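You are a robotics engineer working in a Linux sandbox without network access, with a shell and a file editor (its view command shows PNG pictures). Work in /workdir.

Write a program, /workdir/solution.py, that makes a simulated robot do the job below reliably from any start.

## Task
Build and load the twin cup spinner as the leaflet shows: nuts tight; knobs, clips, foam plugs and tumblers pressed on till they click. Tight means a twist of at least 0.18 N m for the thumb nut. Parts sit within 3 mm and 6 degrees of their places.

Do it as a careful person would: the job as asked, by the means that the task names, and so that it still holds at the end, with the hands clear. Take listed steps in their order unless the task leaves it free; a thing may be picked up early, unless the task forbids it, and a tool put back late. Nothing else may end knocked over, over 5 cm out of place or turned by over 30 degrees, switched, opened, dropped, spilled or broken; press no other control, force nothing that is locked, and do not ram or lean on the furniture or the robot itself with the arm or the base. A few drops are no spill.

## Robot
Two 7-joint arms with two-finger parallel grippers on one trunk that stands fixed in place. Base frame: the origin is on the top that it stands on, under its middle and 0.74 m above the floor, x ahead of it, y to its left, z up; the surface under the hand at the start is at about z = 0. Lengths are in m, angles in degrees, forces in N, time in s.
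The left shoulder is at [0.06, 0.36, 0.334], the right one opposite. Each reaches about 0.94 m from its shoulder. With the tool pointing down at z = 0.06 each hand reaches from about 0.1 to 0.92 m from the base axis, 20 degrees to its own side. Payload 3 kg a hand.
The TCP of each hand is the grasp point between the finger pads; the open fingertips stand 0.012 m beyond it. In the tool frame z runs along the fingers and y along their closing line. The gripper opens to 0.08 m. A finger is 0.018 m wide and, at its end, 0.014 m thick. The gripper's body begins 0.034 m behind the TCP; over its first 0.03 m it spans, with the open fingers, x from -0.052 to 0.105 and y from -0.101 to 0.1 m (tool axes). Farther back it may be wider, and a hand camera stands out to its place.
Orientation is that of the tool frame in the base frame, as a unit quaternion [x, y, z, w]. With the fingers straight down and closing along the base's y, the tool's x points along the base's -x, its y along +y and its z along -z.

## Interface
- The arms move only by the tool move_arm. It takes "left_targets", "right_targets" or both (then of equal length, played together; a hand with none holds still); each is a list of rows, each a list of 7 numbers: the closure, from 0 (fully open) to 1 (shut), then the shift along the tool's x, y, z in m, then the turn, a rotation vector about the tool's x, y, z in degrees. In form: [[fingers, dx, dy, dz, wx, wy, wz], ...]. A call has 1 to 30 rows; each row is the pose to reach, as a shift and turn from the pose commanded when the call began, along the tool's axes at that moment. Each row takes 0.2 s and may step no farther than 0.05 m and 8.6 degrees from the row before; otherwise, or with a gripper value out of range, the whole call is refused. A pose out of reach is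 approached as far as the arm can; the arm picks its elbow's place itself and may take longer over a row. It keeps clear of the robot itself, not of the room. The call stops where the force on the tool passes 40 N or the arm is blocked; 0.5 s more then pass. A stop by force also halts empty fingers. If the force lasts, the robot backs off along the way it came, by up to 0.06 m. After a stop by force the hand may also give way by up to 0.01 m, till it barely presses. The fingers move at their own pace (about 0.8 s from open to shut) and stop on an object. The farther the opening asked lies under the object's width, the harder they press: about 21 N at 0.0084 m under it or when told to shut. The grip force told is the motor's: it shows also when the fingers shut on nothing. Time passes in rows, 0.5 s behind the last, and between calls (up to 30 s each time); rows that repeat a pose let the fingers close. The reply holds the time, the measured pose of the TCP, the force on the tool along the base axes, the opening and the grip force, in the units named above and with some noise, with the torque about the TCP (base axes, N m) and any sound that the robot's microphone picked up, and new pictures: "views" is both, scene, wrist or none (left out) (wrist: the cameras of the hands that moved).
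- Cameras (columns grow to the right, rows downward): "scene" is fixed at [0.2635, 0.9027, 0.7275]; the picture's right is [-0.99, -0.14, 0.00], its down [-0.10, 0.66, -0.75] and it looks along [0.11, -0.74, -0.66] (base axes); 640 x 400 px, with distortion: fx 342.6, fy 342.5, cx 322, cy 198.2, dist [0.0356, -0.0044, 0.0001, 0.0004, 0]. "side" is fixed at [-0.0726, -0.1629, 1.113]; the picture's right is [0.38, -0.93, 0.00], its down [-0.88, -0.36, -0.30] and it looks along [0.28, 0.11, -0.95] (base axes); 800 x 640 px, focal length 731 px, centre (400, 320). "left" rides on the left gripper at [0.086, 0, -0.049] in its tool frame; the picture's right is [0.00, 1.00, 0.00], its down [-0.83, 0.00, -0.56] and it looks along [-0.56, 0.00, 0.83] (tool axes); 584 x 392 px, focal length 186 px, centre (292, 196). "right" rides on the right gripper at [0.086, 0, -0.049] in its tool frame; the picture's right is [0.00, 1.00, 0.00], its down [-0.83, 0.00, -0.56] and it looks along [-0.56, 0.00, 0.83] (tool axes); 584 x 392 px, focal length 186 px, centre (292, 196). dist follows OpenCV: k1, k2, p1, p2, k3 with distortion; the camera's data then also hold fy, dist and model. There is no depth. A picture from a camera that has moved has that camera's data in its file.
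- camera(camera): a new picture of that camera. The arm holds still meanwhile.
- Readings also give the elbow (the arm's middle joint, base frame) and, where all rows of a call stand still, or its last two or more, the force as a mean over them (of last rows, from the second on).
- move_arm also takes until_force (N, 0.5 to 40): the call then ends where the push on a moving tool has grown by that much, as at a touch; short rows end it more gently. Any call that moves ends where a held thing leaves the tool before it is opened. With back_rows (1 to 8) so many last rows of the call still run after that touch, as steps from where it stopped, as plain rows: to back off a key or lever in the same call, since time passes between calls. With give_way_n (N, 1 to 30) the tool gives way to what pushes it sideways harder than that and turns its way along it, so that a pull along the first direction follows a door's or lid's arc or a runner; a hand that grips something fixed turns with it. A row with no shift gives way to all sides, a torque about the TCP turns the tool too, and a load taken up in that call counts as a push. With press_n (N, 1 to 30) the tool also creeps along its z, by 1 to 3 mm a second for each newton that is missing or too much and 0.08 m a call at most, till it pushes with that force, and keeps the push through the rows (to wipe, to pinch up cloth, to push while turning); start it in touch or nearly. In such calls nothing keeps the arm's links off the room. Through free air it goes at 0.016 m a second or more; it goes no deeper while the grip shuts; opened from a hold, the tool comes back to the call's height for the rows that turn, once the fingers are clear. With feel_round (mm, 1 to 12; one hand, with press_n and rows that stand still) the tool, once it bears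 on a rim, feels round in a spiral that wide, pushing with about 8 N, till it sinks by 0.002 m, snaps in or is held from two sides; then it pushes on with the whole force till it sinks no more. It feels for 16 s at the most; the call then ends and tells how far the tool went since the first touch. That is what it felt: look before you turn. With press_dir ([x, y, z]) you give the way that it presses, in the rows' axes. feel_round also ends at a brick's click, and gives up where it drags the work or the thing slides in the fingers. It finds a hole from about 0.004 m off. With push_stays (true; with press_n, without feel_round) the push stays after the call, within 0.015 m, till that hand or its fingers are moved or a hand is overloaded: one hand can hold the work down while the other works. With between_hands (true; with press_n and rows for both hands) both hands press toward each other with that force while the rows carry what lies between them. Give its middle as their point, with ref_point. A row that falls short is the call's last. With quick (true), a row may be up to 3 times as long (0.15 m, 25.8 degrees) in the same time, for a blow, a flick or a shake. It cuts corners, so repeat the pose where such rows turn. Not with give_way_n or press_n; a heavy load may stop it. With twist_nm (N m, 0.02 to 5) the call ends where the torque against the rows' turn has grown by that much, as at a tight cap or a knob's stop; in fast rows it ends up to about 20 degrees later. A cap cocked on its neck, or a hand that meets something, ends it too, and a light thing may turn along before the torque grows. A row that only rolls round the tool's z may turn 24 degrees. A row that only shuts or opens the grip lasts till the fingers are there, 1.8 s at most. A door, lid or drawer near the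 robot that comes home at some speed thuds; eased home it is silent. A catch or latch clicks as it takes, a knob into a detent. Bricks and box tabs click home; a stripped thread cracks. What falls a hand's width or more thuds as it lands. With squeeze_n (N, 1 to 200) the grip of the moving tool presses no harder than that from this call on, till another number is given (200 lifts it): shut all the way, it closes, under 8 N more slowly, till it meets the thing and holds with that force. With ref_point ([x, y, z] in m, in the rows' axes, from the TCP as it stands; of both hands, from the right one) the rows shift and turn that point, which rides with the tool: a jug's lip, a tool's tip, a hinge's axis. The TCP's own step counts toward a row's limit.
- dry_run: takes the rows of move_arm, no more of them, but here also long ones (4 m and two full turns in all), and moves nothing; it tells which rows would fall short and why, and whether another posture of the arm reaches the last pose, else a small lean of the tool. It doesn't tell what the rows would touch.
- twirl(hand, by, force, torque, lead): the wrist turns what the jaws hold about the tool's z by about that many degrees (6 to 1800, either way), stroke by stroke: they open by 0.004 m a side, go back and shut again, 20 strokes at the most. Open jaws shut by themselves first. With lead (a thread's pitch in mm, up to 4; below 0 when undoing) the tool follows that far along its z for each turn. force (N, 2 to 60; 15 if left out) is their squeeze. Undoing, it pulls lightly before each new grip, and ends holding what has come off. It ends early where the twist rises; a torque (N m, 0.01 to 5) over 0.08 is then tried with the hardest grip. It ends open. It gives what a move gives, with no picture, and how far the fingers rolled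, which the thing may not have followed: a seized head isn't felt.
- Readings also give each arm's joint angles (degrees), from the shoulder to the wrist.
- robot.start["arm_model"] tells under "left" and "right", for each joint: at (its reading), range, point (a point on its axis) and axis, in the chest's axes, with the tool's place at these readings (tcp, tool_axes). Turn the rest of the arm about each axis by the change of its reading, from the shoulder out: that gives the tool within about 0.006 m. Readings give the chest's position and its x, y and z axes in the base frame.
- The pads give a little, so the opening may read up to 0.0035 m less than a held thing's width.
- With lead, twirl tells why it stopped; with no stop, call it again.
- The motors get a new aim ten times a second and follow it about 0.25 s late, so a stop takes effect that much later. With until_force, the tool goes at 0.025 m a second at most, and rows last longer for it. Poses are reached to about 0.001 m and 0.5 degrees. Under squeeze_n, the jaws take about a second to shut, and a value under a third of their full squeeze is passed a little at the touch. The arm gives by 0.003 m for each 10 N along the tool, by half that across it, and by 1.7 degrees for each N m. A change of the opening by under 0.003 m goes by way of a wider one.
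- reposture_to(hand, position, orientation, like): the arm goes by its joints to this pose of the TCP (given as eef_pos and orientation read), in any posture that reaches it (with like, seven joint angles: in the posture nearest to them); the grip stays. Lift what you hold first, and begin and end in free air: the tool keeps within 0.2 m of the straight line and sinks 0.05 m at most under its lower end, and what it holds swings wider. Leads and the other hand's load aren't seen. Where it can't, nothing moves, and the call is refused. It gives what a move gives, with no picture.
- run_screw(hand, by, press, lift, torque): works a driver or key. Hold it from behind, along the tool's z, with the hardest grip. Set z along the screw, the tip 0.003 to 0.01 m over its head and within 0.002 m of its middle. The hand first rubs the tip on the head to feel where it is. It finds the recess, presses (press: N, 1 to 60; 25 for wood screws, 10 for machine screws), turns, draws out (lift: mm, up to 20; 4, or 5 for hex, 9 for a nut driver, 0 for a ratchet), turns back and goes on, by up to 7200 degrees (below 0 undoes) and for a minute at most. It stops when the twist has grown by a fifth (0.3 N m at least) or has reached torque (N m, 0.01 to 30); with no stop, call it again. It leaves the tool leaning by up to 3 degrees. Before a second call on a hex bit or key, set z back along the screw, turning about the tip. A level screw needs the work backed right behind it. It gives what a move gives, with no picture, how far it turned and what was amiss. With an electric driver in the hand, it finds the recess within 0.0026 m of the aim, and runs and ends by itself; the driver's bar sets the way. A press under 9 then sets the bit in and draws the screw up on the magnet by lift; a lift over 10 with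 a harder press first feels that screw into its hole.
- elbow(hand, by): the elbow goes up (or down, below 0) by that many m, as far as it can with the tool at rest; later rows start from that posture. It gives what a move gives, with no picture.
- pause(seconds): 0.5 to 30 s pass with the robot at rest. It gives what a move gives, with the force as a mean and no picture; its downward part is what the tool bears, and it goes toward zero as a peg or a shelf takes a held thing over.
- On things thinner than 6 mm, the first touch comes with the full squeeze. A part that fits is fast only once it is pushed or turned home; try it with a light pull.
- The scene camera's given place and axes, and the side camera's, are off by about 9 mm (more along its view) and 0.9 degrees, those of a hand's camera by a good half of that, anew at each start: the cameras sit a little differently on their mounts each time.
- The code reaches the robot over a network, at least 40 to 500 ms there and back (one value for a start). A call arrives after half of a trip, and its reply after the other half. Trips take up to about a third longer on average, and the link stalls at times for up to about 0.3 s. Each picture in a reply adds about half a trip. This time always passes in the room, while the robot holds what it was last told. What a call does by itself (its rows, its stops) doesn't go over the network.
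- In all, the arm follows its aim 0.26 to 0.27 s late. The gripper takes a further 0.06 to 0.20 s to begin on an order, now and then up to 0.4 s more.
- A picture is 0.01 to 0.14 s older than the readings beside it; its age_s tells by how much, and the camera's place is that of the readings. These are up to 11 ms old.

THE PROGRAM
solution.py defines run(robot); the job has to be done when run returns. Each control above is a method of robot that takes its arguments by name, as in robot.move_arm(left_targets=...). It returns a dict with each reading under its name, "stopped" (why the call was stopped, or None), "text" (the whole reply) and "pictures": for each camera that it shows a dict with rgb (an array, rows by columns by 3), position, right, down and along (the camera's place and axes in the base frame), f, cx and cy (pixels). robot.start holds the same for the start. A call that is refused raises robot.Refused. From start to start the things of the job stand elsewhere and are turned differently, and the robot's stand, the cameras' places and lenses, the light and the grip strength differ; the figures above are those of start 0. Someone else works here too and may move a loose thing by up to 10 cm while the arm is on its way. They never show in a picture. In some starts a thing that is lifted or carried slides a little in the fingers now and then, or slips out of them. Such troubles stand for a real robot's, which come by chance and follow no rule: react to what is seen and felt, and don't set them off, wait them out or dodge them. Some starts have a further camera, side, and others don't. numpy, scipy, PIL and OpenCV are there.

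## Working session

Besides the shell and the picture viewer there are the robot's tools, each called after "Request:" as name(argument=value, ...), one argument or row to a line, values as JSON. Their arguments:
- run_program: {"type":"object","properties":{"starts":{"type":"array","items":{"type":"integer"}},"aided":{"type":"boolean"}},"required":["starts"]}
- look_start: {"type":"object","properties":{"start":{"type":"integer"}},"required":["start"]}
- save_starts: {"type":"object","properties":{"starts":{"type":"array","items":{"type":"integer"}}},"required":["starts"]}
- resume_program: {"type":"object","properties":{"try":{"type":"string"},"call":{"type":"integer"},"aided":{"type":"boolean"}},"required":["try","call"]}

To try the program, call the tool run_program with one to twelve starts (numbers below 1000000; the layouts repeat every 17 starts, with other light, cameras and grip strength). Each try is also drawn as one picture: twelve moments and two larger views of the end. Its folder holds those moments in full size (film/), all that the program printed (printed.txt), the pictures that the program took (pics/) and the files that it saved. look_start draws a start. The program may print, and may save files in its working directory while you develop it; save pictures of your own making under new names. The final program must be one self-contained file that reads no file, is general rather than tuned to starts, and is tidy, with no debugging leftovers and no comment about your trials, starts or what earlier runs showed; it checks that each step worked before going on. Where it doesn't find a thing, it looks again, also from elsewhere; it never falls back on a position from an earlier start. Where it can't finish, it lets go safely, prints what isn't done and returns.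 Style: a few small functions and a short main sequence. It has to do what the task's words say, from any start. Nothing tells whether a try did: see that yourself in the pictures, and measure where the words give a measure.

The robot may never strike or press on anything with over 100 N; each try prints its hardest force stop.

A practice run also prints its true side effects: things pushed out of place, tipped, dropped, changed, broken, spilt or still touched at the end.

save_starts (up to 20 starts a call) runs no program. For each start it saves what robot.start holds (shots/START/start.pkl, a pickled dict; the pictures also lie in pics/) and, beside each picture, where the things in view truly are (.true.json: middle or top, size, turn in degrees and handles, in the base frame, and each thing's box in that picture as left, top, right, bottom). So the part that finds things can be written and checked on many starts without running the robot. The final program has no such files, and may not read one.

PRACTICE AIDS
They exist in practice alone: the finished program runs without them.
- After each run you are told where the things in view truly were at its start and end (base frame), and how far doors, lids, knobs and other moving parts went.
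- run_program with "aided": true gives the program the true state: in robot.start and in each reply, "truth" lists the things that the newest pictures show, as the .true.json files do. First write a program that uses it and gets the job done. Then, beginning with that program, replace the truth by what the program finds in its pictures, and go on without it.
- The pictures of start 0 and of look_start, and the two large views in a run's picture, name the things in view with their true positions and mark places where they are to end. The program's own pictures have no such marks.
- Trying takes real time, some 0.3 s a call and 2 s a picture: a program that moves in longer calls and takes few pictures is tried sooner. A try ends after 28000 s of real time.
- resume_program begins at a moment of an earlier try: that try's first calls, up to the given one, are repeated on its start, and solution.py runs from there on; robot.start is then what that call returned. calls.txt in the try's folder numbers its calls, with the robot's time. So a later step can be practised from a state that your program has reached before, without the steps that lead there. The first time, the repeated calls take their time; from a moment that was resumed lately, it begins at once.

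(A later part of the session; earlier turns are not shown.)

View /workdir/v/f.png

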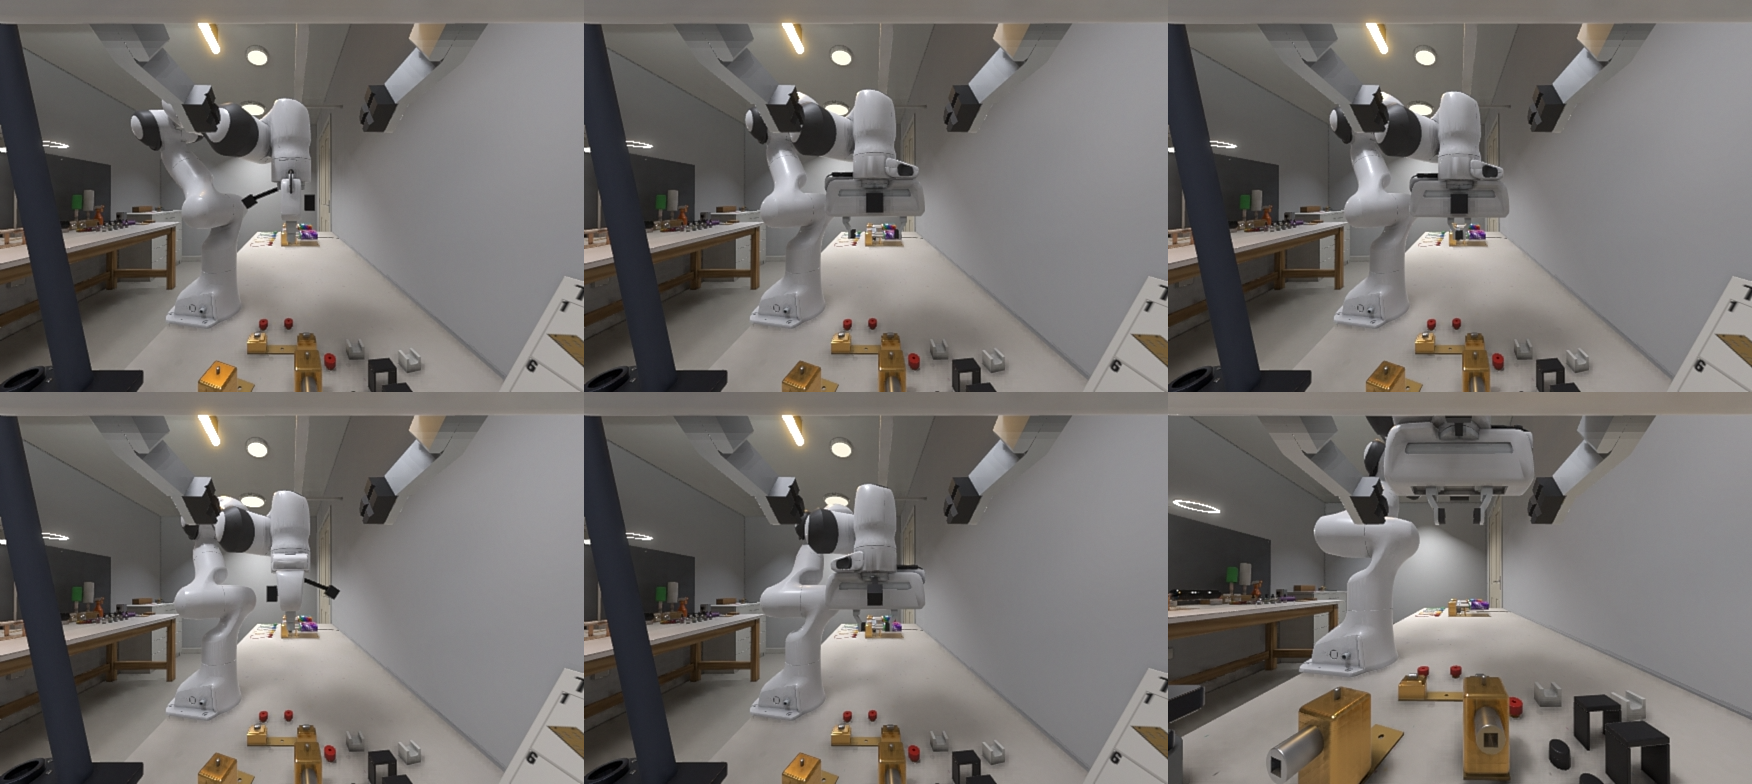

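```bash
cd /workdir; ls; ls dev runs; cat dev/kin.py
```

```text
dev
pics
runs
shots
solution.py
start0
v
dev:
base0.py
base1.py
base2.py
dfit.py
kin.py
m_parts.py
m_plate.py
mont.py
par3.pkl
par3r.pkl
shots.py

runs:
002_start5
003_start0
004_start3
005_start3
006_start3
007_start3
008_start3
009_start3
010_start3
011_start3
012_start3
013_start3
014_start3
015_start3
016_start3
017_start20
017_start3
017_start37
018_start3
import numpy as np
from scipy.spatial.transform import Rotation as Rot
class Kin:
    def __init__(s, start, h):
        m = start['arm_model'][h]; A = np.array(start['chest axes']).T; o = np.array(start['chest position'])
        s.q0 = np.radians(m['at']); s.lo, s.hi = np.radians(m['range']).T
        s.pt = np.array(m['point']) @ A.T + o; s.ax = np.array(m['axis']) @ A.T; s.ax /= np.linalg.norm(s.ax, axis=1)[:, None]
        s.p = A @ m['tcp'] + o; s.R = A @ Rot.from_matrix(np.array(m['tool_axes']).T).as_matrix()
    def fk(s, q):
        q = np.atleast_2d(q); n = len(q); R = np.tile(np.eye(3), (n, 1, 1)); t = np.zeros((n, 3)); P = []; W = []
        for j in range(7):
            P.append(R @ s.pt[j] + t); W.append(R @ s.ax[j])
            Q = Rot.from_rotvec((q[:, j] - s.q0[j])[:, None] * s.ax[j]).as_matrix()
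            t = t + np.einsum('nij,nj->ni', R, s.pt[j] - Q @ s.pt[j]); R = R @ Q
        return R @ s.p + t, R @ s.R, np.stack(P, 1), np.stack(W, 1)
    def ik(s, p, R, q, n=40, pull=0.15):
        q = np.array(q, float); mid = (s.lo + s.hi) / 2; half = (s.hi - s.lo) / 2
        for i in range(n):
            fp, fR, P, W = s.fk(q)
            e = np.c_[p - fp, .3 * Rot.from_matrix(R @ fR.transpose(0, 2, 1)).as_rotvec()]
            J = np.concatenate([np.cross(W, fp[:, None] - P), .3 * W], 2).transpose(0, 2, 1)
            u = (q - mid) / half; d = -pull * u ** 7 * (i < n - 6)
            r = e - np.einsum('nij,nj->ni', J, d)
            d = d + np.einsum('nij,ni->nj', J, np.linalg.solve(J @ J.transpose(0, 2, 1) + 2e-4 * np.eye(6), r[..., None])[..., 0])
            q = np.clip(q + d / np.maximum(1, abs(d).max(1, keepdims=True) / .4), s.lo, s.hi)
        return q, np.linalg.norm(e, axis=1)
```

```bash
cd /workdir; cat dev/base1.py dev/base2.py; cat dev/dfit.py
```

```text
import numpy as np, pickle, time
from scipy.spatial.transform import Rotation as Rot
SH = {'left': np.array([.06, .36]), 'right': np.array([.06, -.36])}
def Rz(a): return Rot.from_euler('z', a, degrees=True).as_matrix()
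def down(yaw=0.0, pitch=0.0, roll=0.0):
    return Rz(yaw) @ np.diag([-1., 1, -1]) @ Rot.from_euler('YX', [pitch, roll], degrees=True).as_matrix()
def wrap(a, mid=0): return (a - mid + 180) % 360 - 180 + mid
def split(R):
    y = R[:, 1]; yaw = np.degrees(np.arctan2(-y[0], y[1])); return yaw, Rot.from_matrix(down(yaw).T @ R).as_rotvec()
CAM = np.array([0.086, 0, -0.049])
def look_pose(target, dist, yaw, pitch, ang=22.0, roll=0.0):
    R = down(yaw, pitch, roll)
    ray = np.array([-np.sin(np.radians(ang)), 0, np.cos(np.radians(ang))])
    return np.array(target) - R @ (CAM + dist * ray), R
def truth(r, name): return [t for t in r['truth'] if name in t['name']]
class Bot:
    def __init__(s, robot):
        s.r = robot; s.last = robot.start; s.shots = []
        s.grip = {h: 0. if s.last[h + '_grasp_force'] < 3 else 1. for h in SH}
    def pose(s, h):
        return np.array(s.last[h + '_eef_pos']), Rot.from_quat(s.last[h + '_orientation']).as_matrix()
    def call(s, h, rows, **kw):
        s.last = s.r.move_arm(**{h + '_targets': [[float(x) for x in r] for r in rows]}, **kw)
        return s.last
    def path(s, h, poses, hold=0, **kw):
        while poses:
            p0, R0 = s.pose(h); now, poses = poses[:20], poses[20:]
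            rows = [[s.grip[h], *(R0.T @ (p - p0)), *Rot.from_matrix(R0.T @ R).as_rotvec(degrees=True)] for p, R in now]
            s.call(h, rows + [rows[-1]] * (0 if poses else hold), **kw)
            if s.last['stopped']:
                if 'until_force' not in kw: print('stopped', h, s.last['stopped'])
                break
        return s.last
    def go(s, h, p=None, R=None, grip=None, step=0.04, turn=7.0, polar=False, **kw):
        p0, R0 = s.pose(h); p = p0 if p is None else np.array(p, float); R = R0 if R is None else R
        if grip is not None: s.grip[h] = grip
        mid = -45 if h == 'left' else 45
        def enc(p, R):
            d = p[:2] - SH[h]; f = np.degrees(np.arctan2(d[1], d[0])); yaw, t = split(R)
            return np.r_[p, np.hypot(*d), f, f + wrap(yaw - f, mid), t]
        a, b = enc(p0, R0), enc(p, R)
        def dec(v):
            q = np.r_[SH[h] + v[3] * Rz(v[4])[:2, 0], v[2]] if polar else v[:3]
            return q, down(v[5]) @ Rot.from_rotvec(v[6:]).as_matrix()
        L = np.linalg.norm(p - p0) * (1.3 if polar else 1); A = np.hypot(b[5] - a[5], np.degrees(np.linalg.norm(b[6:] - a[6:])))
        n = int(max(1, np.ceil(L / step), np.ceil(A / turn)))
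        return s.path(h, [dec(a + (b - a) * k / n) for k in range(1, n + 1)], **kw)
    def exact(s, h, p, R, **kw):
        s.go(h, p, R, **kw); s.go(h, p, R)
        return s.pose(h)[0] - p
    def rel(s, h, d, step=0.04, hold=0, **kw):
        p0, R0 = s.pose(h); d = R0.T @ np.array(d, float); n = int(max(1, np.ceil(np.linalg.norm(d) / step)))
        rows = [[s.grip[h], *(d * k / n), 0, 0, 0] for k in range(1, n + 1)]
        return s.call(h, rows + [rows[-1]] * hold, **kw)
    def jaws(s, h, g, **kw):
        s.grip[h] = g; return s.call(h, [[g, 0, 0, 0, 0, 0, 0]], **kw)
    def shot(s, h, tag=''):
        pic = s.r.camera(camera=h)['pictures'][h]
        s.shots.append(dict(pic, tag=tag, hand=h, poses={k: s.pose(k) for k in SH}, gaps={k: s.last[k + '_finger_gap'] for k in SH}))
        return pic
    def say(s, h, tag=''):
        L = s.last; extra = [l for l in L['text'].split('\n') if not l.startswith(('left', 'right', 'chest', 'clock', 'pictures'))]
        print(tag, L['clock'], np.round(np.array(L[h + '_eef_pos']) * 1e3, 1), 'F', L[h + '_force'], 'T', L[h + '_torque'], 'gap', L[h + '_finger_gap'], L[h + '_grasp_force'], *extra)
    def save(s, name='shots.pkl'):
        pickle.dump(s.shots, open(name, 'wb'))

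def P2(x, y, a): return np.array([x, y, 0.]) / 1e3, Rz(a), a
def at(F, x, y, z): return F[0] + F[1] @ np.array([x, y, z]) / 1e3
PL = P2(371.2, -202.8, -98.1)
def G(w): return float(np.clip(1 - w / 80., 0, 1))
def settle(b, h, p, R, axis=(0, 0, -1), tol=0.0004, n=8):
    axis = np.array(axis, float); b.go(h, p, R); s = 1
    for k in range(n):
        q, Q = b.pose(h); e = p - q; e -= axis * (e @ axis); a = np.degrees(Rot.from_matrix(Q.T @ R).magnitude())
        if np.linalg.norm(e) < tol and a < 0.5: break
        d = (p - q) @ axis
        b.go(h, q + e + axis * (0.0014 if d > 0 else -0.0014), R)
    print('   settle', k, (e * 1e3).round(2), round(a, 2))
def press(b, h, f, n=10, tag='press', **kw):
    b.call(h, [[b.grip[h], 0, 0, 0, 0, 0, 0]] * n, press_n=f, **kw); b.say(h, tag)
def move(b, h, p, R, z=0.2):
    q, Q = b.pose(h)
    if q[2] < z - .01: b.go(h, [q[0], q[1], z], Q)
    b.go(h, [p[0], p[1], z], R, polar=True)
def pick(b, h, p, R, open_w, z=0.2, up=0.03, **kw):
    b.grip[h] = G(open_w); move(b, h, p, R, z); b.go(h, p + [0, 0, up], R); b.go(h, p, R); settle(b, h, p, R)
    b.jaws(h, 1., **kw); b.say(h, 'grip'); return b.pose(h)
def rel_pose(F, tcp):
    return F[1].T @ (tcp[0] - F[0]), F[1].T @ tcp[1]
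def tell(b, *names):
    r = b.r.camera(camera='scene')
    for t in r.get('truth', []):
        if any(n in t['name'] for n in names): print('   ', t['name'], t['centre'], t['yaw'], t['tilt'], t['foot_top_z'])
def push(b, h, f, d=(0, 0, -1), n=10, tag='push', **kw):
    b.call(h, [[b.grip[h], 0, 0, 0, 0, 0, 0]] * n, press_n=f, press_dir=[float(x) for x in b.pose(h)[1].T @ np.array(d, float)], **kw); b.say(h, tag)
def pick(b, h, p, R, open_w, z=0.2, up=0.03, **kw):
    b.grip[h] = G(open_w); move(b, h, p, R, z); b.go(h, p + [0, 0, up], R); b.go(h, p + [0, 0, .008], R); settle(b, h, p, R)
    b.jaws(h, 1., **kw); b.say(h, 'grip'); return b.pose(h)
def carry(b, h, M, tcp, T, over, z=0.2):
    d, Q = rel_pose(M, tcp); p, R = T[0] + T[1] @ d, T[1] @ Q
    move(b, h, p, R, z); b.say(h, 'carry'); b.go(h, p + [0, 0, over + .008], R); settle(b, h, p + [0, 0, over], R); print('goal', p * 1e3); return p, R
def spin(b, h, c, a, grip=None, dz=0., step=8., hold=0, **kw):
    """turn the hand by a degrees about the vertical through c"""
    p0, R0 = b.pose(h); n = int(np.ceil(abs(a) / step))
    if grip is not None: b.grip[h] = grip
    return b.path(h, [(c + Rz(a * k / n) @ (p0 - c) + [0, 0, dz * k / n], Rz(a * k / n) @ R0) for k in range(1, n + 1)], hold=hold, **kw)
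def settle(b, h, p, R, axis=(0, 0, -1), tol=0.0004, n=8):
    axis = np.array(axis, float); b.go(h, p, R); log = []
    for k in range(n):
        q, Q = b.pose(h); e = p - q; log.append((e * 1e3).round(1).tolist()); e -= axis * (e @ axis); a = np.degrees(Rot.from_matrix(Q.T @ R).magnitude())
        if np.linalg.norm(e) < tol and a < 0.5: break
        d = (p - q) @ axis
        b.go(h, q + e + axis * (0.0014 if d > 0 else -0.0014), R)
    print('   settle', log, round(a, 2))
def stroke(b, h, p, Ra, ang, **kw):
    """open, go to (p, Ra), shut, turn by -ang about the vertical through p"""
    p0, R0 = b.pose(h); rows = [[G(34), 0, 0, 0, 0, 0, 0]]
    def row(g, q, R): return [g, *(R0.T @ (q - p0)), *Rot.from_matrix(R0.T @ R).as_rotvec(degrees=True)]
    w = Rot.from_matrix(R0.T @ Ra).as_rotvec(); n = int(np.ceil(np.degrees(np.linalg.norm(w)) / 8.2 + .01))
    rows += [row(G(34), p0 + (p - p0) * k / n, R0 @ Rot.from_rotvec(w * k / n).as_matrix()) for k in range(1, n + 1)]
    rows += [row(1, p, Ra)]; n = int(np.ceil(ang / 8.2))
    rows += [row(1, p, Rz(-ang * k / n) @ Ra) for k in range(1, n + 1)]
    b.grip[h] = 1.; b.call(h, rows + [rows[-1]] * 2, **kw)
"""development fitter: free shape parameters, poses and camera mount (units: m; shape params in mm)"""
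import numpy as np, cv2, pickle, itertools
from scipy.spatial.transform import Rotation as Rot
from scipy.optimize import least_squares
from scipy.ndimage import map_coordinates, gaussian_filter1d
def box(x0,x1,y0,y1,z0,z1,n=None,solid=True): return dict(k='box',lo=np.array([x0,y0,z0])/1e3,hi=np.array([x1,y1,z1])/1e3,solid=solid)
def cyl(c,r,a,b,axis=2,solid=True): return dict(k='cyl',c=np.array(c)/1e3,r=r/1e3,a=a/1e3,b=b/1e3,axis=axis,solid=solid)
def ring(c,r,a,axis=2): return cyl(c,r,a,a,axis,False)
def line(p,q): return dict(k='line',p=np.array(p)/1e3,q=np.array(q)/1e3,solid=False)
def cframe(s):
    ax=s['axis']; o=[i for i in range(3) if i!=ax]; E=np.eye(3)
    return E[o[0]],E[o[1]],E[ax],s['c'][0]*E[o[0]]+s['c'][1]*E[o[1]]
def segs(s):
    if s['k']=='line': return [(s['p'],s['q'])]
    out=[]
    for ax in range(3):
        if s['hi'][ax]==s['lo'][ax]: continue
        o=[i for i in range(3) if i!=ax]
        for i,j in itertools.product(*[('lo','hi') if s['hi'][k]!=s['lo'][k] else ('lo',) for k in o]):
            p=s['lo'].copy(); p[o[0]]=s[i][o[0]]; p[o[1]]=s[j][o[1]]; q=p.copy(); q[ax]=s['hi'][ax]; out.append((p,q))
    return out
def edges(solids,eye,counts=None,step=0.002):
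    P=[];T=[];C=[]; it=iter(counts) if counts else None
    def N(L):
        n=next(it) if it else int(np.clip(L/step,1,40)); C.append(n); return n
    for s in solids:
        if s['k']=='cyl':
            u,v,w,c=cframe(s)
            for h in ([s['a'],s['b']] if s['a']!=s['b'] else [s['a']]):
                n=N(max(2*np.pi*s['r'],16*step)); t=np.arange(n)[:,None]*2*np.pi/n
                P.append(c+h*w+s['r']*(np.cos(t)*u+np.sin(t)*v)); T.append(-np.sin(t)*u+np.cos(t)*v)
            L=[]
            if s['a']!=s['b']:
                e=eye-c; d=np.hypot(e@u,e@v); a0=np.arctan2(e@v,e@u); da=np.arccos(min(1,s['r']/d))
                for a in (a0-da,a0+da):
                    p=c+s['r']*(np.cos(a)*u+np.sin(a)*v); L.append((p+s['a']*w,p+s['b']*w))
        else: L=segs(s)
        for p,q in L:
            l=np.linalg.norm(q-p); n=N(l); t=(np.arange(n)[:,None]+1)/(n+1)
            P.append(p+t*(q-p)); T.append(np.tile((q-p)/l,(n,1)))
    return np.vstack(P),np.vstack(T),C
def planes(s):
    if s['k']=='box': return np.vstack([np.eye(3),-np.eye(3)]),np.r_[s['hi'],-s['lo']]
    u,v,w,c=cframe(s); t=np.arange(32)[:,None]*np.pi/16; n=np.cos(t)*u+np.sin(t)*v
    return np.vstack([n,w,-w]),np.r_[n@c+s['r']*.995,s['b'],-s['a']]
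def hidden(P,eye,solids,eps=1e-4):
    H=np.zeros(len(P),bool)
    for s in solids:
        if not s['solid']: continue
        n,d=planes(s); a=d-eps-P@n.T; b=(eye-P)@n.T; b=np.where(abs(b)<1e-12,1e-12,b); t=a/b
        H|=np.maximum(np.where(b<0,t,0).max(1),0)<np.minimum(np.where(b>0,t,1).min(1),1)
    return H
def pose(x,y,z,rx,ry,rz):
    M=np.eye(4); M[:3,:3]=Rot.from_euler('xyz',[rx,ry,rz],degrees=True).as_matrix(); M[:3,3]=np.array([x,y,z])/1e3; return M
CN=np.eye(4); CN[:3,:3]=Rot.from_rotvec([-26.76,-26.76,87.09],degrees=True).as_matrix(); CN[:3,3]=[.086,0,-.049]
def campose(s,m):
    C=np.eye(4); C[:3,:3]=Rot.from_matrix(np.array([s['right'],s['down'],s['along']]).T).as_matrix(); C[:3,3]=s['position']; return C@pose(*m[:6])
def proj(P,C,s,m):
    Q=(P-C[:3,3])@C[:3,:3]; xy=Q[:,:2]/Q[:,2:]
    if len(m)>6: xy=xy*(1+m[6]/100+m[7]/100*(xy**2).sum(1,keepdims=True))
    return xy*s['f']+[s['cx']-.5,s['cy']-.5],Q[:,2]
def fingers(gap=80):
    g=gap/2
    return [box(-11,11,g-2,g+18,-12,14),box(-11,11,-g-18,-g+2,-12,14),box(-13,13,g-2,g+32,-36,-8),box(-13,13,-g-32,-g+2,-36,-8),box(-25,25,-105,105,-100,-32)]
def logim(s):
    if 'log' not in s: s['log']=np.sqrt(s['rgb'].astype('f4')+4)
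    return s['log']
def search(s,uv,n,L):
    t=np.arange(-L-2,L+2.01,.5); g=uv[:,None]+t[None,:,None]*n[:,None]; tt=n[:,::-1]*[1,-1]
    pr=sum(cv2.remap(logim(s),(g[...,0]+k*tt[:,None,0]).astype('f4'),(g[...,1]+k*tt[:,None,1]).astype('f4'),cv2.INTER_CUBIC,borderMode=cv2.BORDER_REPLICATE) for k in (-1,0,1))/3
    G=np.linalg.norm(gaussian_filter1d(pr,1.2,axis=1,order=1),axis=2)*2
    pk=np.zeros_like(G,bool); pk[:,1:-1]=(G[:,1:-1]>=G[:,:-2])&(G[:,1:-1]>G[:,2:]); pk&=abs(t)<=L
    sc=np.where(pk,np.minimum(G,2.)*np.exp(-.5*(t/(L*.6))**2),0); i=np.clip(sc.argmax(1),1,len(t)-2); r=np.arange(len(G))
    a,b,c=G[r,i-1],G[r,i],G[r,i+1]; off=t[i]+.5*.5*(a-c)/np.minimum(a-2*b+c,-1e-6)
    return np.where(sc.max(1)>0,off,0),np.where(sc.max(1)>0,b,0)
def run(par,free,items,Ls=(8,5,3,2,2),step=.002,verbose=True):
    """items: (shot, mountkey, solids_fn(par), pose_fn(par, shot)); par[mountkey+i] = mount"""
    M=lambda p,k:[p.get(k+str(i),0) for i in range(8)]
    for L in Ls:
        obs=[]
        for s,mk,sf,pf in items:
            C=campose(s,M(par,mk)); O=pf(par,s); eye=(np.linalg.inv(O)@C)[:3,3]; so=sf(par)
            P,T,cn=edges(so,eye,step=step); W=P@O[:3,:3].T+O[:3,3]
            uv,z=proj(W,C,s,M(par,mk)); uv2,_=proj(W+1e-4*T@O[:3,:3].T,C,s,M(par,mk)); t=uv2-uv; tl=np.linalg.norm(t,axis=1); t/=tl[:,None]+1e-12; n=t[:,::-1]*[1,-1]
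            Tl=campose(s,[0]*6)@np.linalg.inv(CN); Ti=np.linalg.inv(Tl)
            ok=(z>.01)&(uv[:,0]>4)&(uv[:,1]>4)&(uv[:,0]<579)&(uv[:,1]<387)&~hidden(P,eye,so)&~hidden(W@Ti[:3,:3].T+Ti[:3,3],(Ti@C)[:3,3],fingers(s.get('gap',80)))
            if 'occ' in s:
                for so2,O2 in s['occ'](par):
                    Oi=np.linalg.inv(O2); ok&=~hidden(W@Oi[:3,:3].T+Oi[:3,3],(Oi@C)[:3,3],so2)
            s.setdefault('draw',{})[sf]=uv[ok]
            if ok.sum()<3: continue
            off,g=search(s,uv[ok],n[ok],L); w=np.clip(g/.6,0,1)*(g>.12)
            obs.append((s,mk,sf,pf,cn,ok,uv[ok]+off[:,None]*n[ok],n[ok],w))
        def res(x):
            p=dict(par,**dict(zip(free,x))); out=[]; cache={}
            for s,mk,sf,pf,cn,ok,tg,n,w in obs:
                C=campose(s,M(p,mk)); O=pf(p,s); eye=(np.linalg.inv(O)@C)[:3,3]
                P=edges(sf(p),eye,cn)[0][ok]; uv,_=proj(P@O[:3,:3].T+O[:3,3],C,s,M(p,mk)); out.append(((uv-tg)*n).sum(1)*w)
            return np.concatenate(out)
        if not free: return par
        x=np.array([par.get(k,0.) for k in free],float); r=res(x)
        J=np.array([(res(x+.01*e)-r)/.01 for e in np.eye(len(x))]).T; dx=np.zeros(len(x))
        for _ in range(15):
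            w=1/(1+((r+J@dx)/(L/5))**2); A=J.T@(J*w[:,None])+.05*np.eye(len(x)); dx=-np.linalg.solve(A,J.T@(w*r))
        par=dict(par,**dict(zip(free,x+dx))); e=r+J@dx
    if verbose: print('n',len(e),'med',np.median(abs(e[e!=0])).round(3),' '.join(f'{k}={par[k]:.2f}' for k in free))
    run(par,[],items,(2,),step/3)
    return par
def show(s,sf=None,k=4,pad=15,dots=True,size=None):
    uv=s['draw'][sf] if sf else np.vstack(list(s['draw'].values()))
    lo=np.maximum(uv.min(0)-pad,0).astype(int); hi=np.minimum(uv.max(0)+pad,[584,392]).astype(int)
    if size: k=size/max(hi-lo)
    im=cv2.resize(s['rgb'][lo[1]:hi[1],lo[0]:hi[0]],None,fx=k,fy=k,interpolation=cv2.INTER_CUBIC)
    im=(255*(im/255.)**.7).astype('u1')
    if dots:
        for p in ((uv-lo+.5)*k-.5).round().astype(int): cv2.circle(im,tuple(int(a) for a in p),0,(0,255,255),-1)
    return im[::-1,::-1]
def crop(s,m,c,r,size=380):
    C=campose(s,m); uv,z=proj(np.array([c],float)/1e3,C,s,m); h=r/1e3*s['f']/z[0]
    k=size/(2*h); A=np.array([[k,0,size/2-k*uv[0,0]],[0,k,size/2-k*uv[0,1]]])
    im=cv2.warpAffine(s['rgb'],A,(size,size),flags=cv2.INTER_CUBIC); return (255*(im/255.)**.65).astype('u1')[::-1,::-1]
```

```bash
cd /workdir; cat dev/m_plate.py dev/m_parts.py dev/mont.py dev/shots.py; ls shots/3 shots/3/pics; python -c "
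import pickle
s=pickle.load(open('shots/3/start.pkl','rb'))
for k,v in s.items():
    if k not in('pictures','text','truth'): print(k, v)
for k,v in s['pictures'].items(): print(k,{a:(b if a!='rgb' else b.shape) for a,b in v.items()})
"
```

```text
from dfit import *
def plate(p):
    t=p['t']; S=[box(-190,190,-100,100,0,t)]; w=p['w']/2; h=t+p['h']
    for s in (1,-1):
        y=s*p['lane']
        for d in (1,-1):
            S+=[box(p['m0'],p['m1'],y+d*p['mg']-w,y+d*p['mg']+w,t,h),
                box(p['bx']+d*p['bg']-w,p['bx']+d*p['bg']+w,y-p['bl'],y+p['bl'],t,h),
                box(p['tx']+d*p['tg']-w,p['tx']+d*p['tg']+w,y-p['tl'],y+p['tl'],t,h),
                box(p['tx']-p['tL'],p['tx']+p['tL'],y+d*p['tG']-w,y+d*p['tG']+w,t,h)]
        S.append(cyl((p['sx'],y),p['sr'],t,p['sh']))
    return S+[cyl((p['sx2'],0),p['sr'],t,p['sh'])]
P0=dict(t=4,w=3,h=3,lane=60,m0=-141,m1=-90,mg=26.5,bx=-15,bg=14.5,bl=16,tx=101,tg=73,tl=12,tL=50,tG=30,sx=-172,sx2=-15,sr=3,sh=20)
from dfit import *
def motor(p):
    return [box(-62,p['fx1'],-24,24,0,p['ft']),box(p['hx0'],p['hx1'],-p['hw'],p['hw'],p['ft'],p['hh']),
            cyl((0,p['az']),p['cr'],p['hx1'],p['cx1'],0),cyl((p['kx'],0),p['kr'],p['hh'],p['kh']),ring((p['ox'],0),p['or'],p['ft']),
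            box(p['cx1'],p['cx1'],-p['sq'],p['sq'],p['az']-p['sq'],p['az']+p['sq'],solid=False)]
PM={'fx1':38,'ft':3,'hx0':-10,'hx1':36,'hw':22,'hh':84,'az':62,'cr':14,'cx1':62,'kx':13,'kr':3,'kh':96,'ox':-42,'or':3.5,'sq':7}
def bridge(p):
    S=[box(-12,12,-83,83,0,p['bt']),ring((0,0),p['bor'],p['bt'])]
    for y in (-60,60):
        S+=[box(-12,12,y-p['b1'],y+p['b1'],p['bt'],p['bh1']),box(-12,12,y-p['b2'],y+p['b2'],p['bh1'],p['bh2']),box(-p['kx2'],p['kx2'],y-p['ky2'],y+p['ky2'],p['bh2'],p['bh3'])]
    return S
PB=dict(bt=3,bor=3.5,b1=23,bh1=28,b2=18,bh2=36,kx2=4,ky2=8,bh3=42)
def saddle(p):
    return [box(-12,12,-18,18,0,p['sf'])]+[box(-12,12,a,b,p['sf'],p['sH']) for a,b in ((-18,-p['si']),(p['si'],18))]
PS=dict(sf=14,si=11.5,sH=30)
def clip(p):
    return [box(-p['cw'],p['cw'],-p['co'],p['co'],p['cf'],p['cH'])]+[box(-p['cw'],p['cw'],a,b,0,p['cf']) for a,b in ((-p['co'],-p['ci']),(p['ci'],p['co']))]
PC=dict(cf=48,ci=19,co=23,cw=12,cH=53)
def knob(p): return [cyl((0,0),p['kR'],0,p['kH'])]
PK=dict(kR=11,kH=18)
def nut(p): return [cyl((0,0),p['nr0'],0,p['nh0']),cyl((0,0),p['nr'],p['nh0'],p['nh']),ring((0,0),p['nb'],p['nh'])]
PN=dict(nr0=11,nh0=6,nr=14,nh=18,nb=3.2)
def arm(p):
    z=p['rz']; q=p['rq']
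    return [box(-85,p['r0'],-q,q,z-q,z+q),cyl((0,z),p['rr'],p['r0'],p['r1'],0),cyl((0,z),p['rc'],p['c0'],p['c1'],0)]
PA=dict(rz=27,rq=6,r0=-65,r1=85,rr=10.5,rc=15,c0=9,c1=17)
def tray(p):
    h=p['th']; a,b=p['ta'],p['tb']; w=p['tw']
    return [box(-a,a,-b,b,h,h,solid=False),box(-a+w,a-w,-b+w,b-w,h,h,solid=False)]
PT=dict(th=16,ta=70,tb=27,tw=3)
def plug(p): return [cyl((0,0),p['pr'],0,p['ph'])]
def tumb(p): return [cyl((0,0),p['ur'],0,p['uh'])]
PP=dict(pr=23,ph=128,ur=27,uh=130)
import sys, pickle, numpy as np
from PIL import Image
def mont(ims, out, cols=3, scale=1.0):
    ims=[Image.fromarray(i) if isinstance(i,np.ndarray) else i for i in ims]
    w=int(max(i.width for i in ims)*scale); h=int(max(i.height for i in ims)*scale)
    rows=(len(ims)+cols-1)//cols
    M=Image.new('RGB',(w*min(cols,len(ims)),h*rows))
    for k,i in enumerate(ims):
        M.paste(i.resize((int(i.width*scale),int(i.height*scale)),Image.LANCZOS) if scale!=1 else i,((k%cols)*w,(k//cols)*h))
    M.save(out)
import sys; sys.path.insert(0,'/workdir/dev')
import pickle, glob, numpy as np
from mont import mont
d=glob.glob('/workdir/runs/%s*'%sys.argv[1])[0]
S=pickle.load(open(d+'/shots.pkl','rb'))
ids=eval(sys.argv[2]) if len(sys.argv)>2 else range(len(S))
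mont([(255*(S[i]['rgb'][::-1,::-1]/255.)**.75).astype('u1') for i in ids],'/workdir/v/f.png',3)
shots/3:
pics
start.pkl

shots/3/pics:
000_left.json
000_left.png
000_left.true.json
000_right.json
000_right.png
000_right.true.json
000_scene.json
000_scene.png
000_scene.true.json
000_side.json
000_side.png
000_side.true.json
stopped None
clock 0.0
left_eef_pos [0.5079, -0.1022, 0.3252]
left_orientation [-0.001, 1.0, 0.0, 0.0]
left_force [-0.2, 0.1, 0.0]
left_torque [-0.05, 0.0, -0.02]
left_finger_gap 0.0802
left_grasp_force 0.0
left_joint angles [14.2, 20.4, 36.5, 96.7, -13.0, 67.1, 54.1]
left_elbow [0.2171, 0.2714, 0.6055]
right_eef_pos [0.406, -0.5218, 0.3202]
right_orientation [0.0, 1.0, 0.0, 0.0]
right_force [0.0, 0.2, 0.5]
right_torque [0.0, 0.0, -0.03]
right_finger_gap 0.0801
right_grasp_force 0.1
right_joint angles [-25.5, -28.6, 0.4, 149.1, 0.2, 59.5, -25.3]
right_elbow [-0.0133, -0.3259, 0.6483]
chest position [0.0001, 0.0002, 0.3339]
chest axes [[1.0, 0.0004, 0.0], [-0.0004, 1.0, 0.0], [0.0, 0.0, 1.0]]
arm_model {'left': {'at': [14.2, 20.42, 36.51, 96.7, -13.01, 67.14, 54.11], 'range': [[-164.0, 164.0], [-99.0, 99.0], [-164.0, 164.0], [6.0, 174.0], [-164.0, 164.0], [-33.0, 179.0], [-209.0, 119.0]], 'point': [[0.06, 0.36, 0.0], [0.06, 0.36, 0.0], [0.1669, 0.333, 0.2962], [0.2151, 0.2701, 0.2731], [0.4561, -0.0309, 0.1983], [0.4561, -0.0309, 0.1983], [0.5077, -0.1022, 0.0913]], 'axis': [[0.0, 0.0, -1.0], [0.2453, 0.9694, 0.0], [-0.3382, 0.0856, -0.9372], [0.7378, 0.6424, -0.2076], [-0.5408, 0.7464, 0.3877], [0.8098, 0.5868, -0.0001], [-0.0003, 0.0007, 1.0]], 'slides': [False, False, False, False, False, False, False], 'tcp': [0.5078, -0.1023, -0.0087], 'tool_axes': [[-1.0, -0.0006, -0.0003], [-0.0006, 1.0, -0.0007], [0.0003, -0.0007, -1.0]]}, 'right': {'at': [-25.5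, -28.62, 0.38, 149.1, 0.21, 59.51, -25.29], 'range': [[-164.0, 164.0], [-99.0, 99.0], [-164.0, 164.0], [6.0, 174.0], [-164.0, 164.0], [-33.0, 179.0], [-209.0, 119.0]], 'point': [[0.06, -0.36, 0.0], [0.06, -0.36, 0.0], [-0.0766, -0.2949, 0.2774], [-0.011, -0.3255, 0.3169], [0.3262, -0.4844, 0.1932], [0.3262, -0.4844, 0.1932], [0.4058, -0.5219, 0.0862]], 'axis': [[0.0, 0.0, 1.0], [0.4305, 0.9026, 0.0], [-0.4323, 0.2062, 0.8779], [0.4252, 0.9051, -0.0032], [0.7793, -0.3678, -0.5074], [0.4269, 0.9043, 0.0], [0.0, 0.0, -1.0]], 'slides': [False, False, False, False, False, False, False], 'tcp': [0.4058, -0.5219, -0.0138], 'tool_axes': [[-1.0, -0.0003, 0.0], [-0.0003, 1.0, 0.0], [0.0, 0.0, -1.0]]}}
scene {'position': array([0.5537, 0.5409, 0.7641]), 'right': array([-0.947 ,  0.3212,  0.    ]), 'down': array([ 0.2328,  0.6862, -0.6891]), 'along': array([-0.2214, -0.6526, -0.7247]), 'f': 441.5, 'cx': 322.0, 'cy': 198.2, 'fy': 441.5, 'dist': array([ 0.0356, -0.0044,  0.0001,  0.0004,  0.    ]), 'model': 'radial', 'age_s': 0.11, 'rgb': (400, 640, 3)}
right {'position': array([ 0.3195, -0.5221,  0.3696]), 'right': array([-5.e-04,  1.e+00,  6.e-04]), 'down': array([8.274e-01, 1.000e-04, 5.616e-01]), 'along': array([ 5.616e-01,  8.000e-04, -8.274e-01]), 'f': 185.6, 'cx': 292.0, 'cy': 196.0, 'age_s': 0.094, 'rgb': (392, 584, 3)}
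left {'position': array([ 0.4226, -0.1021,  0.3742]), 'right': array([-6.e-04,  1.e+00, -2.e-04]), 'down': array([8.272e-01, 6.000e-04, 5.618e-01]), 'along': array([ 5.618e-01,  1.000e-04, -8.272e-01]), 'f': 185.6, 'cx': 292.0, 'cy': 196.0, 'age_s': 0.085, 'rgb': (392, 584, 3)}
side {'position': array([ 0.0422, -0.3107,  1.1667]), 'right': array([ 0.0948, -0.9955,  0.    ]), 'down': array([-0.9797, -0.0933, -0.1776]), 'along': array([ 0.1768,  0.0168, -0.9841]), 'f': 657.0, 'cx': 400.0, 'cy': 320.0, 'age_s': 0.11, 'rgb': (640, 800, 3)}
```

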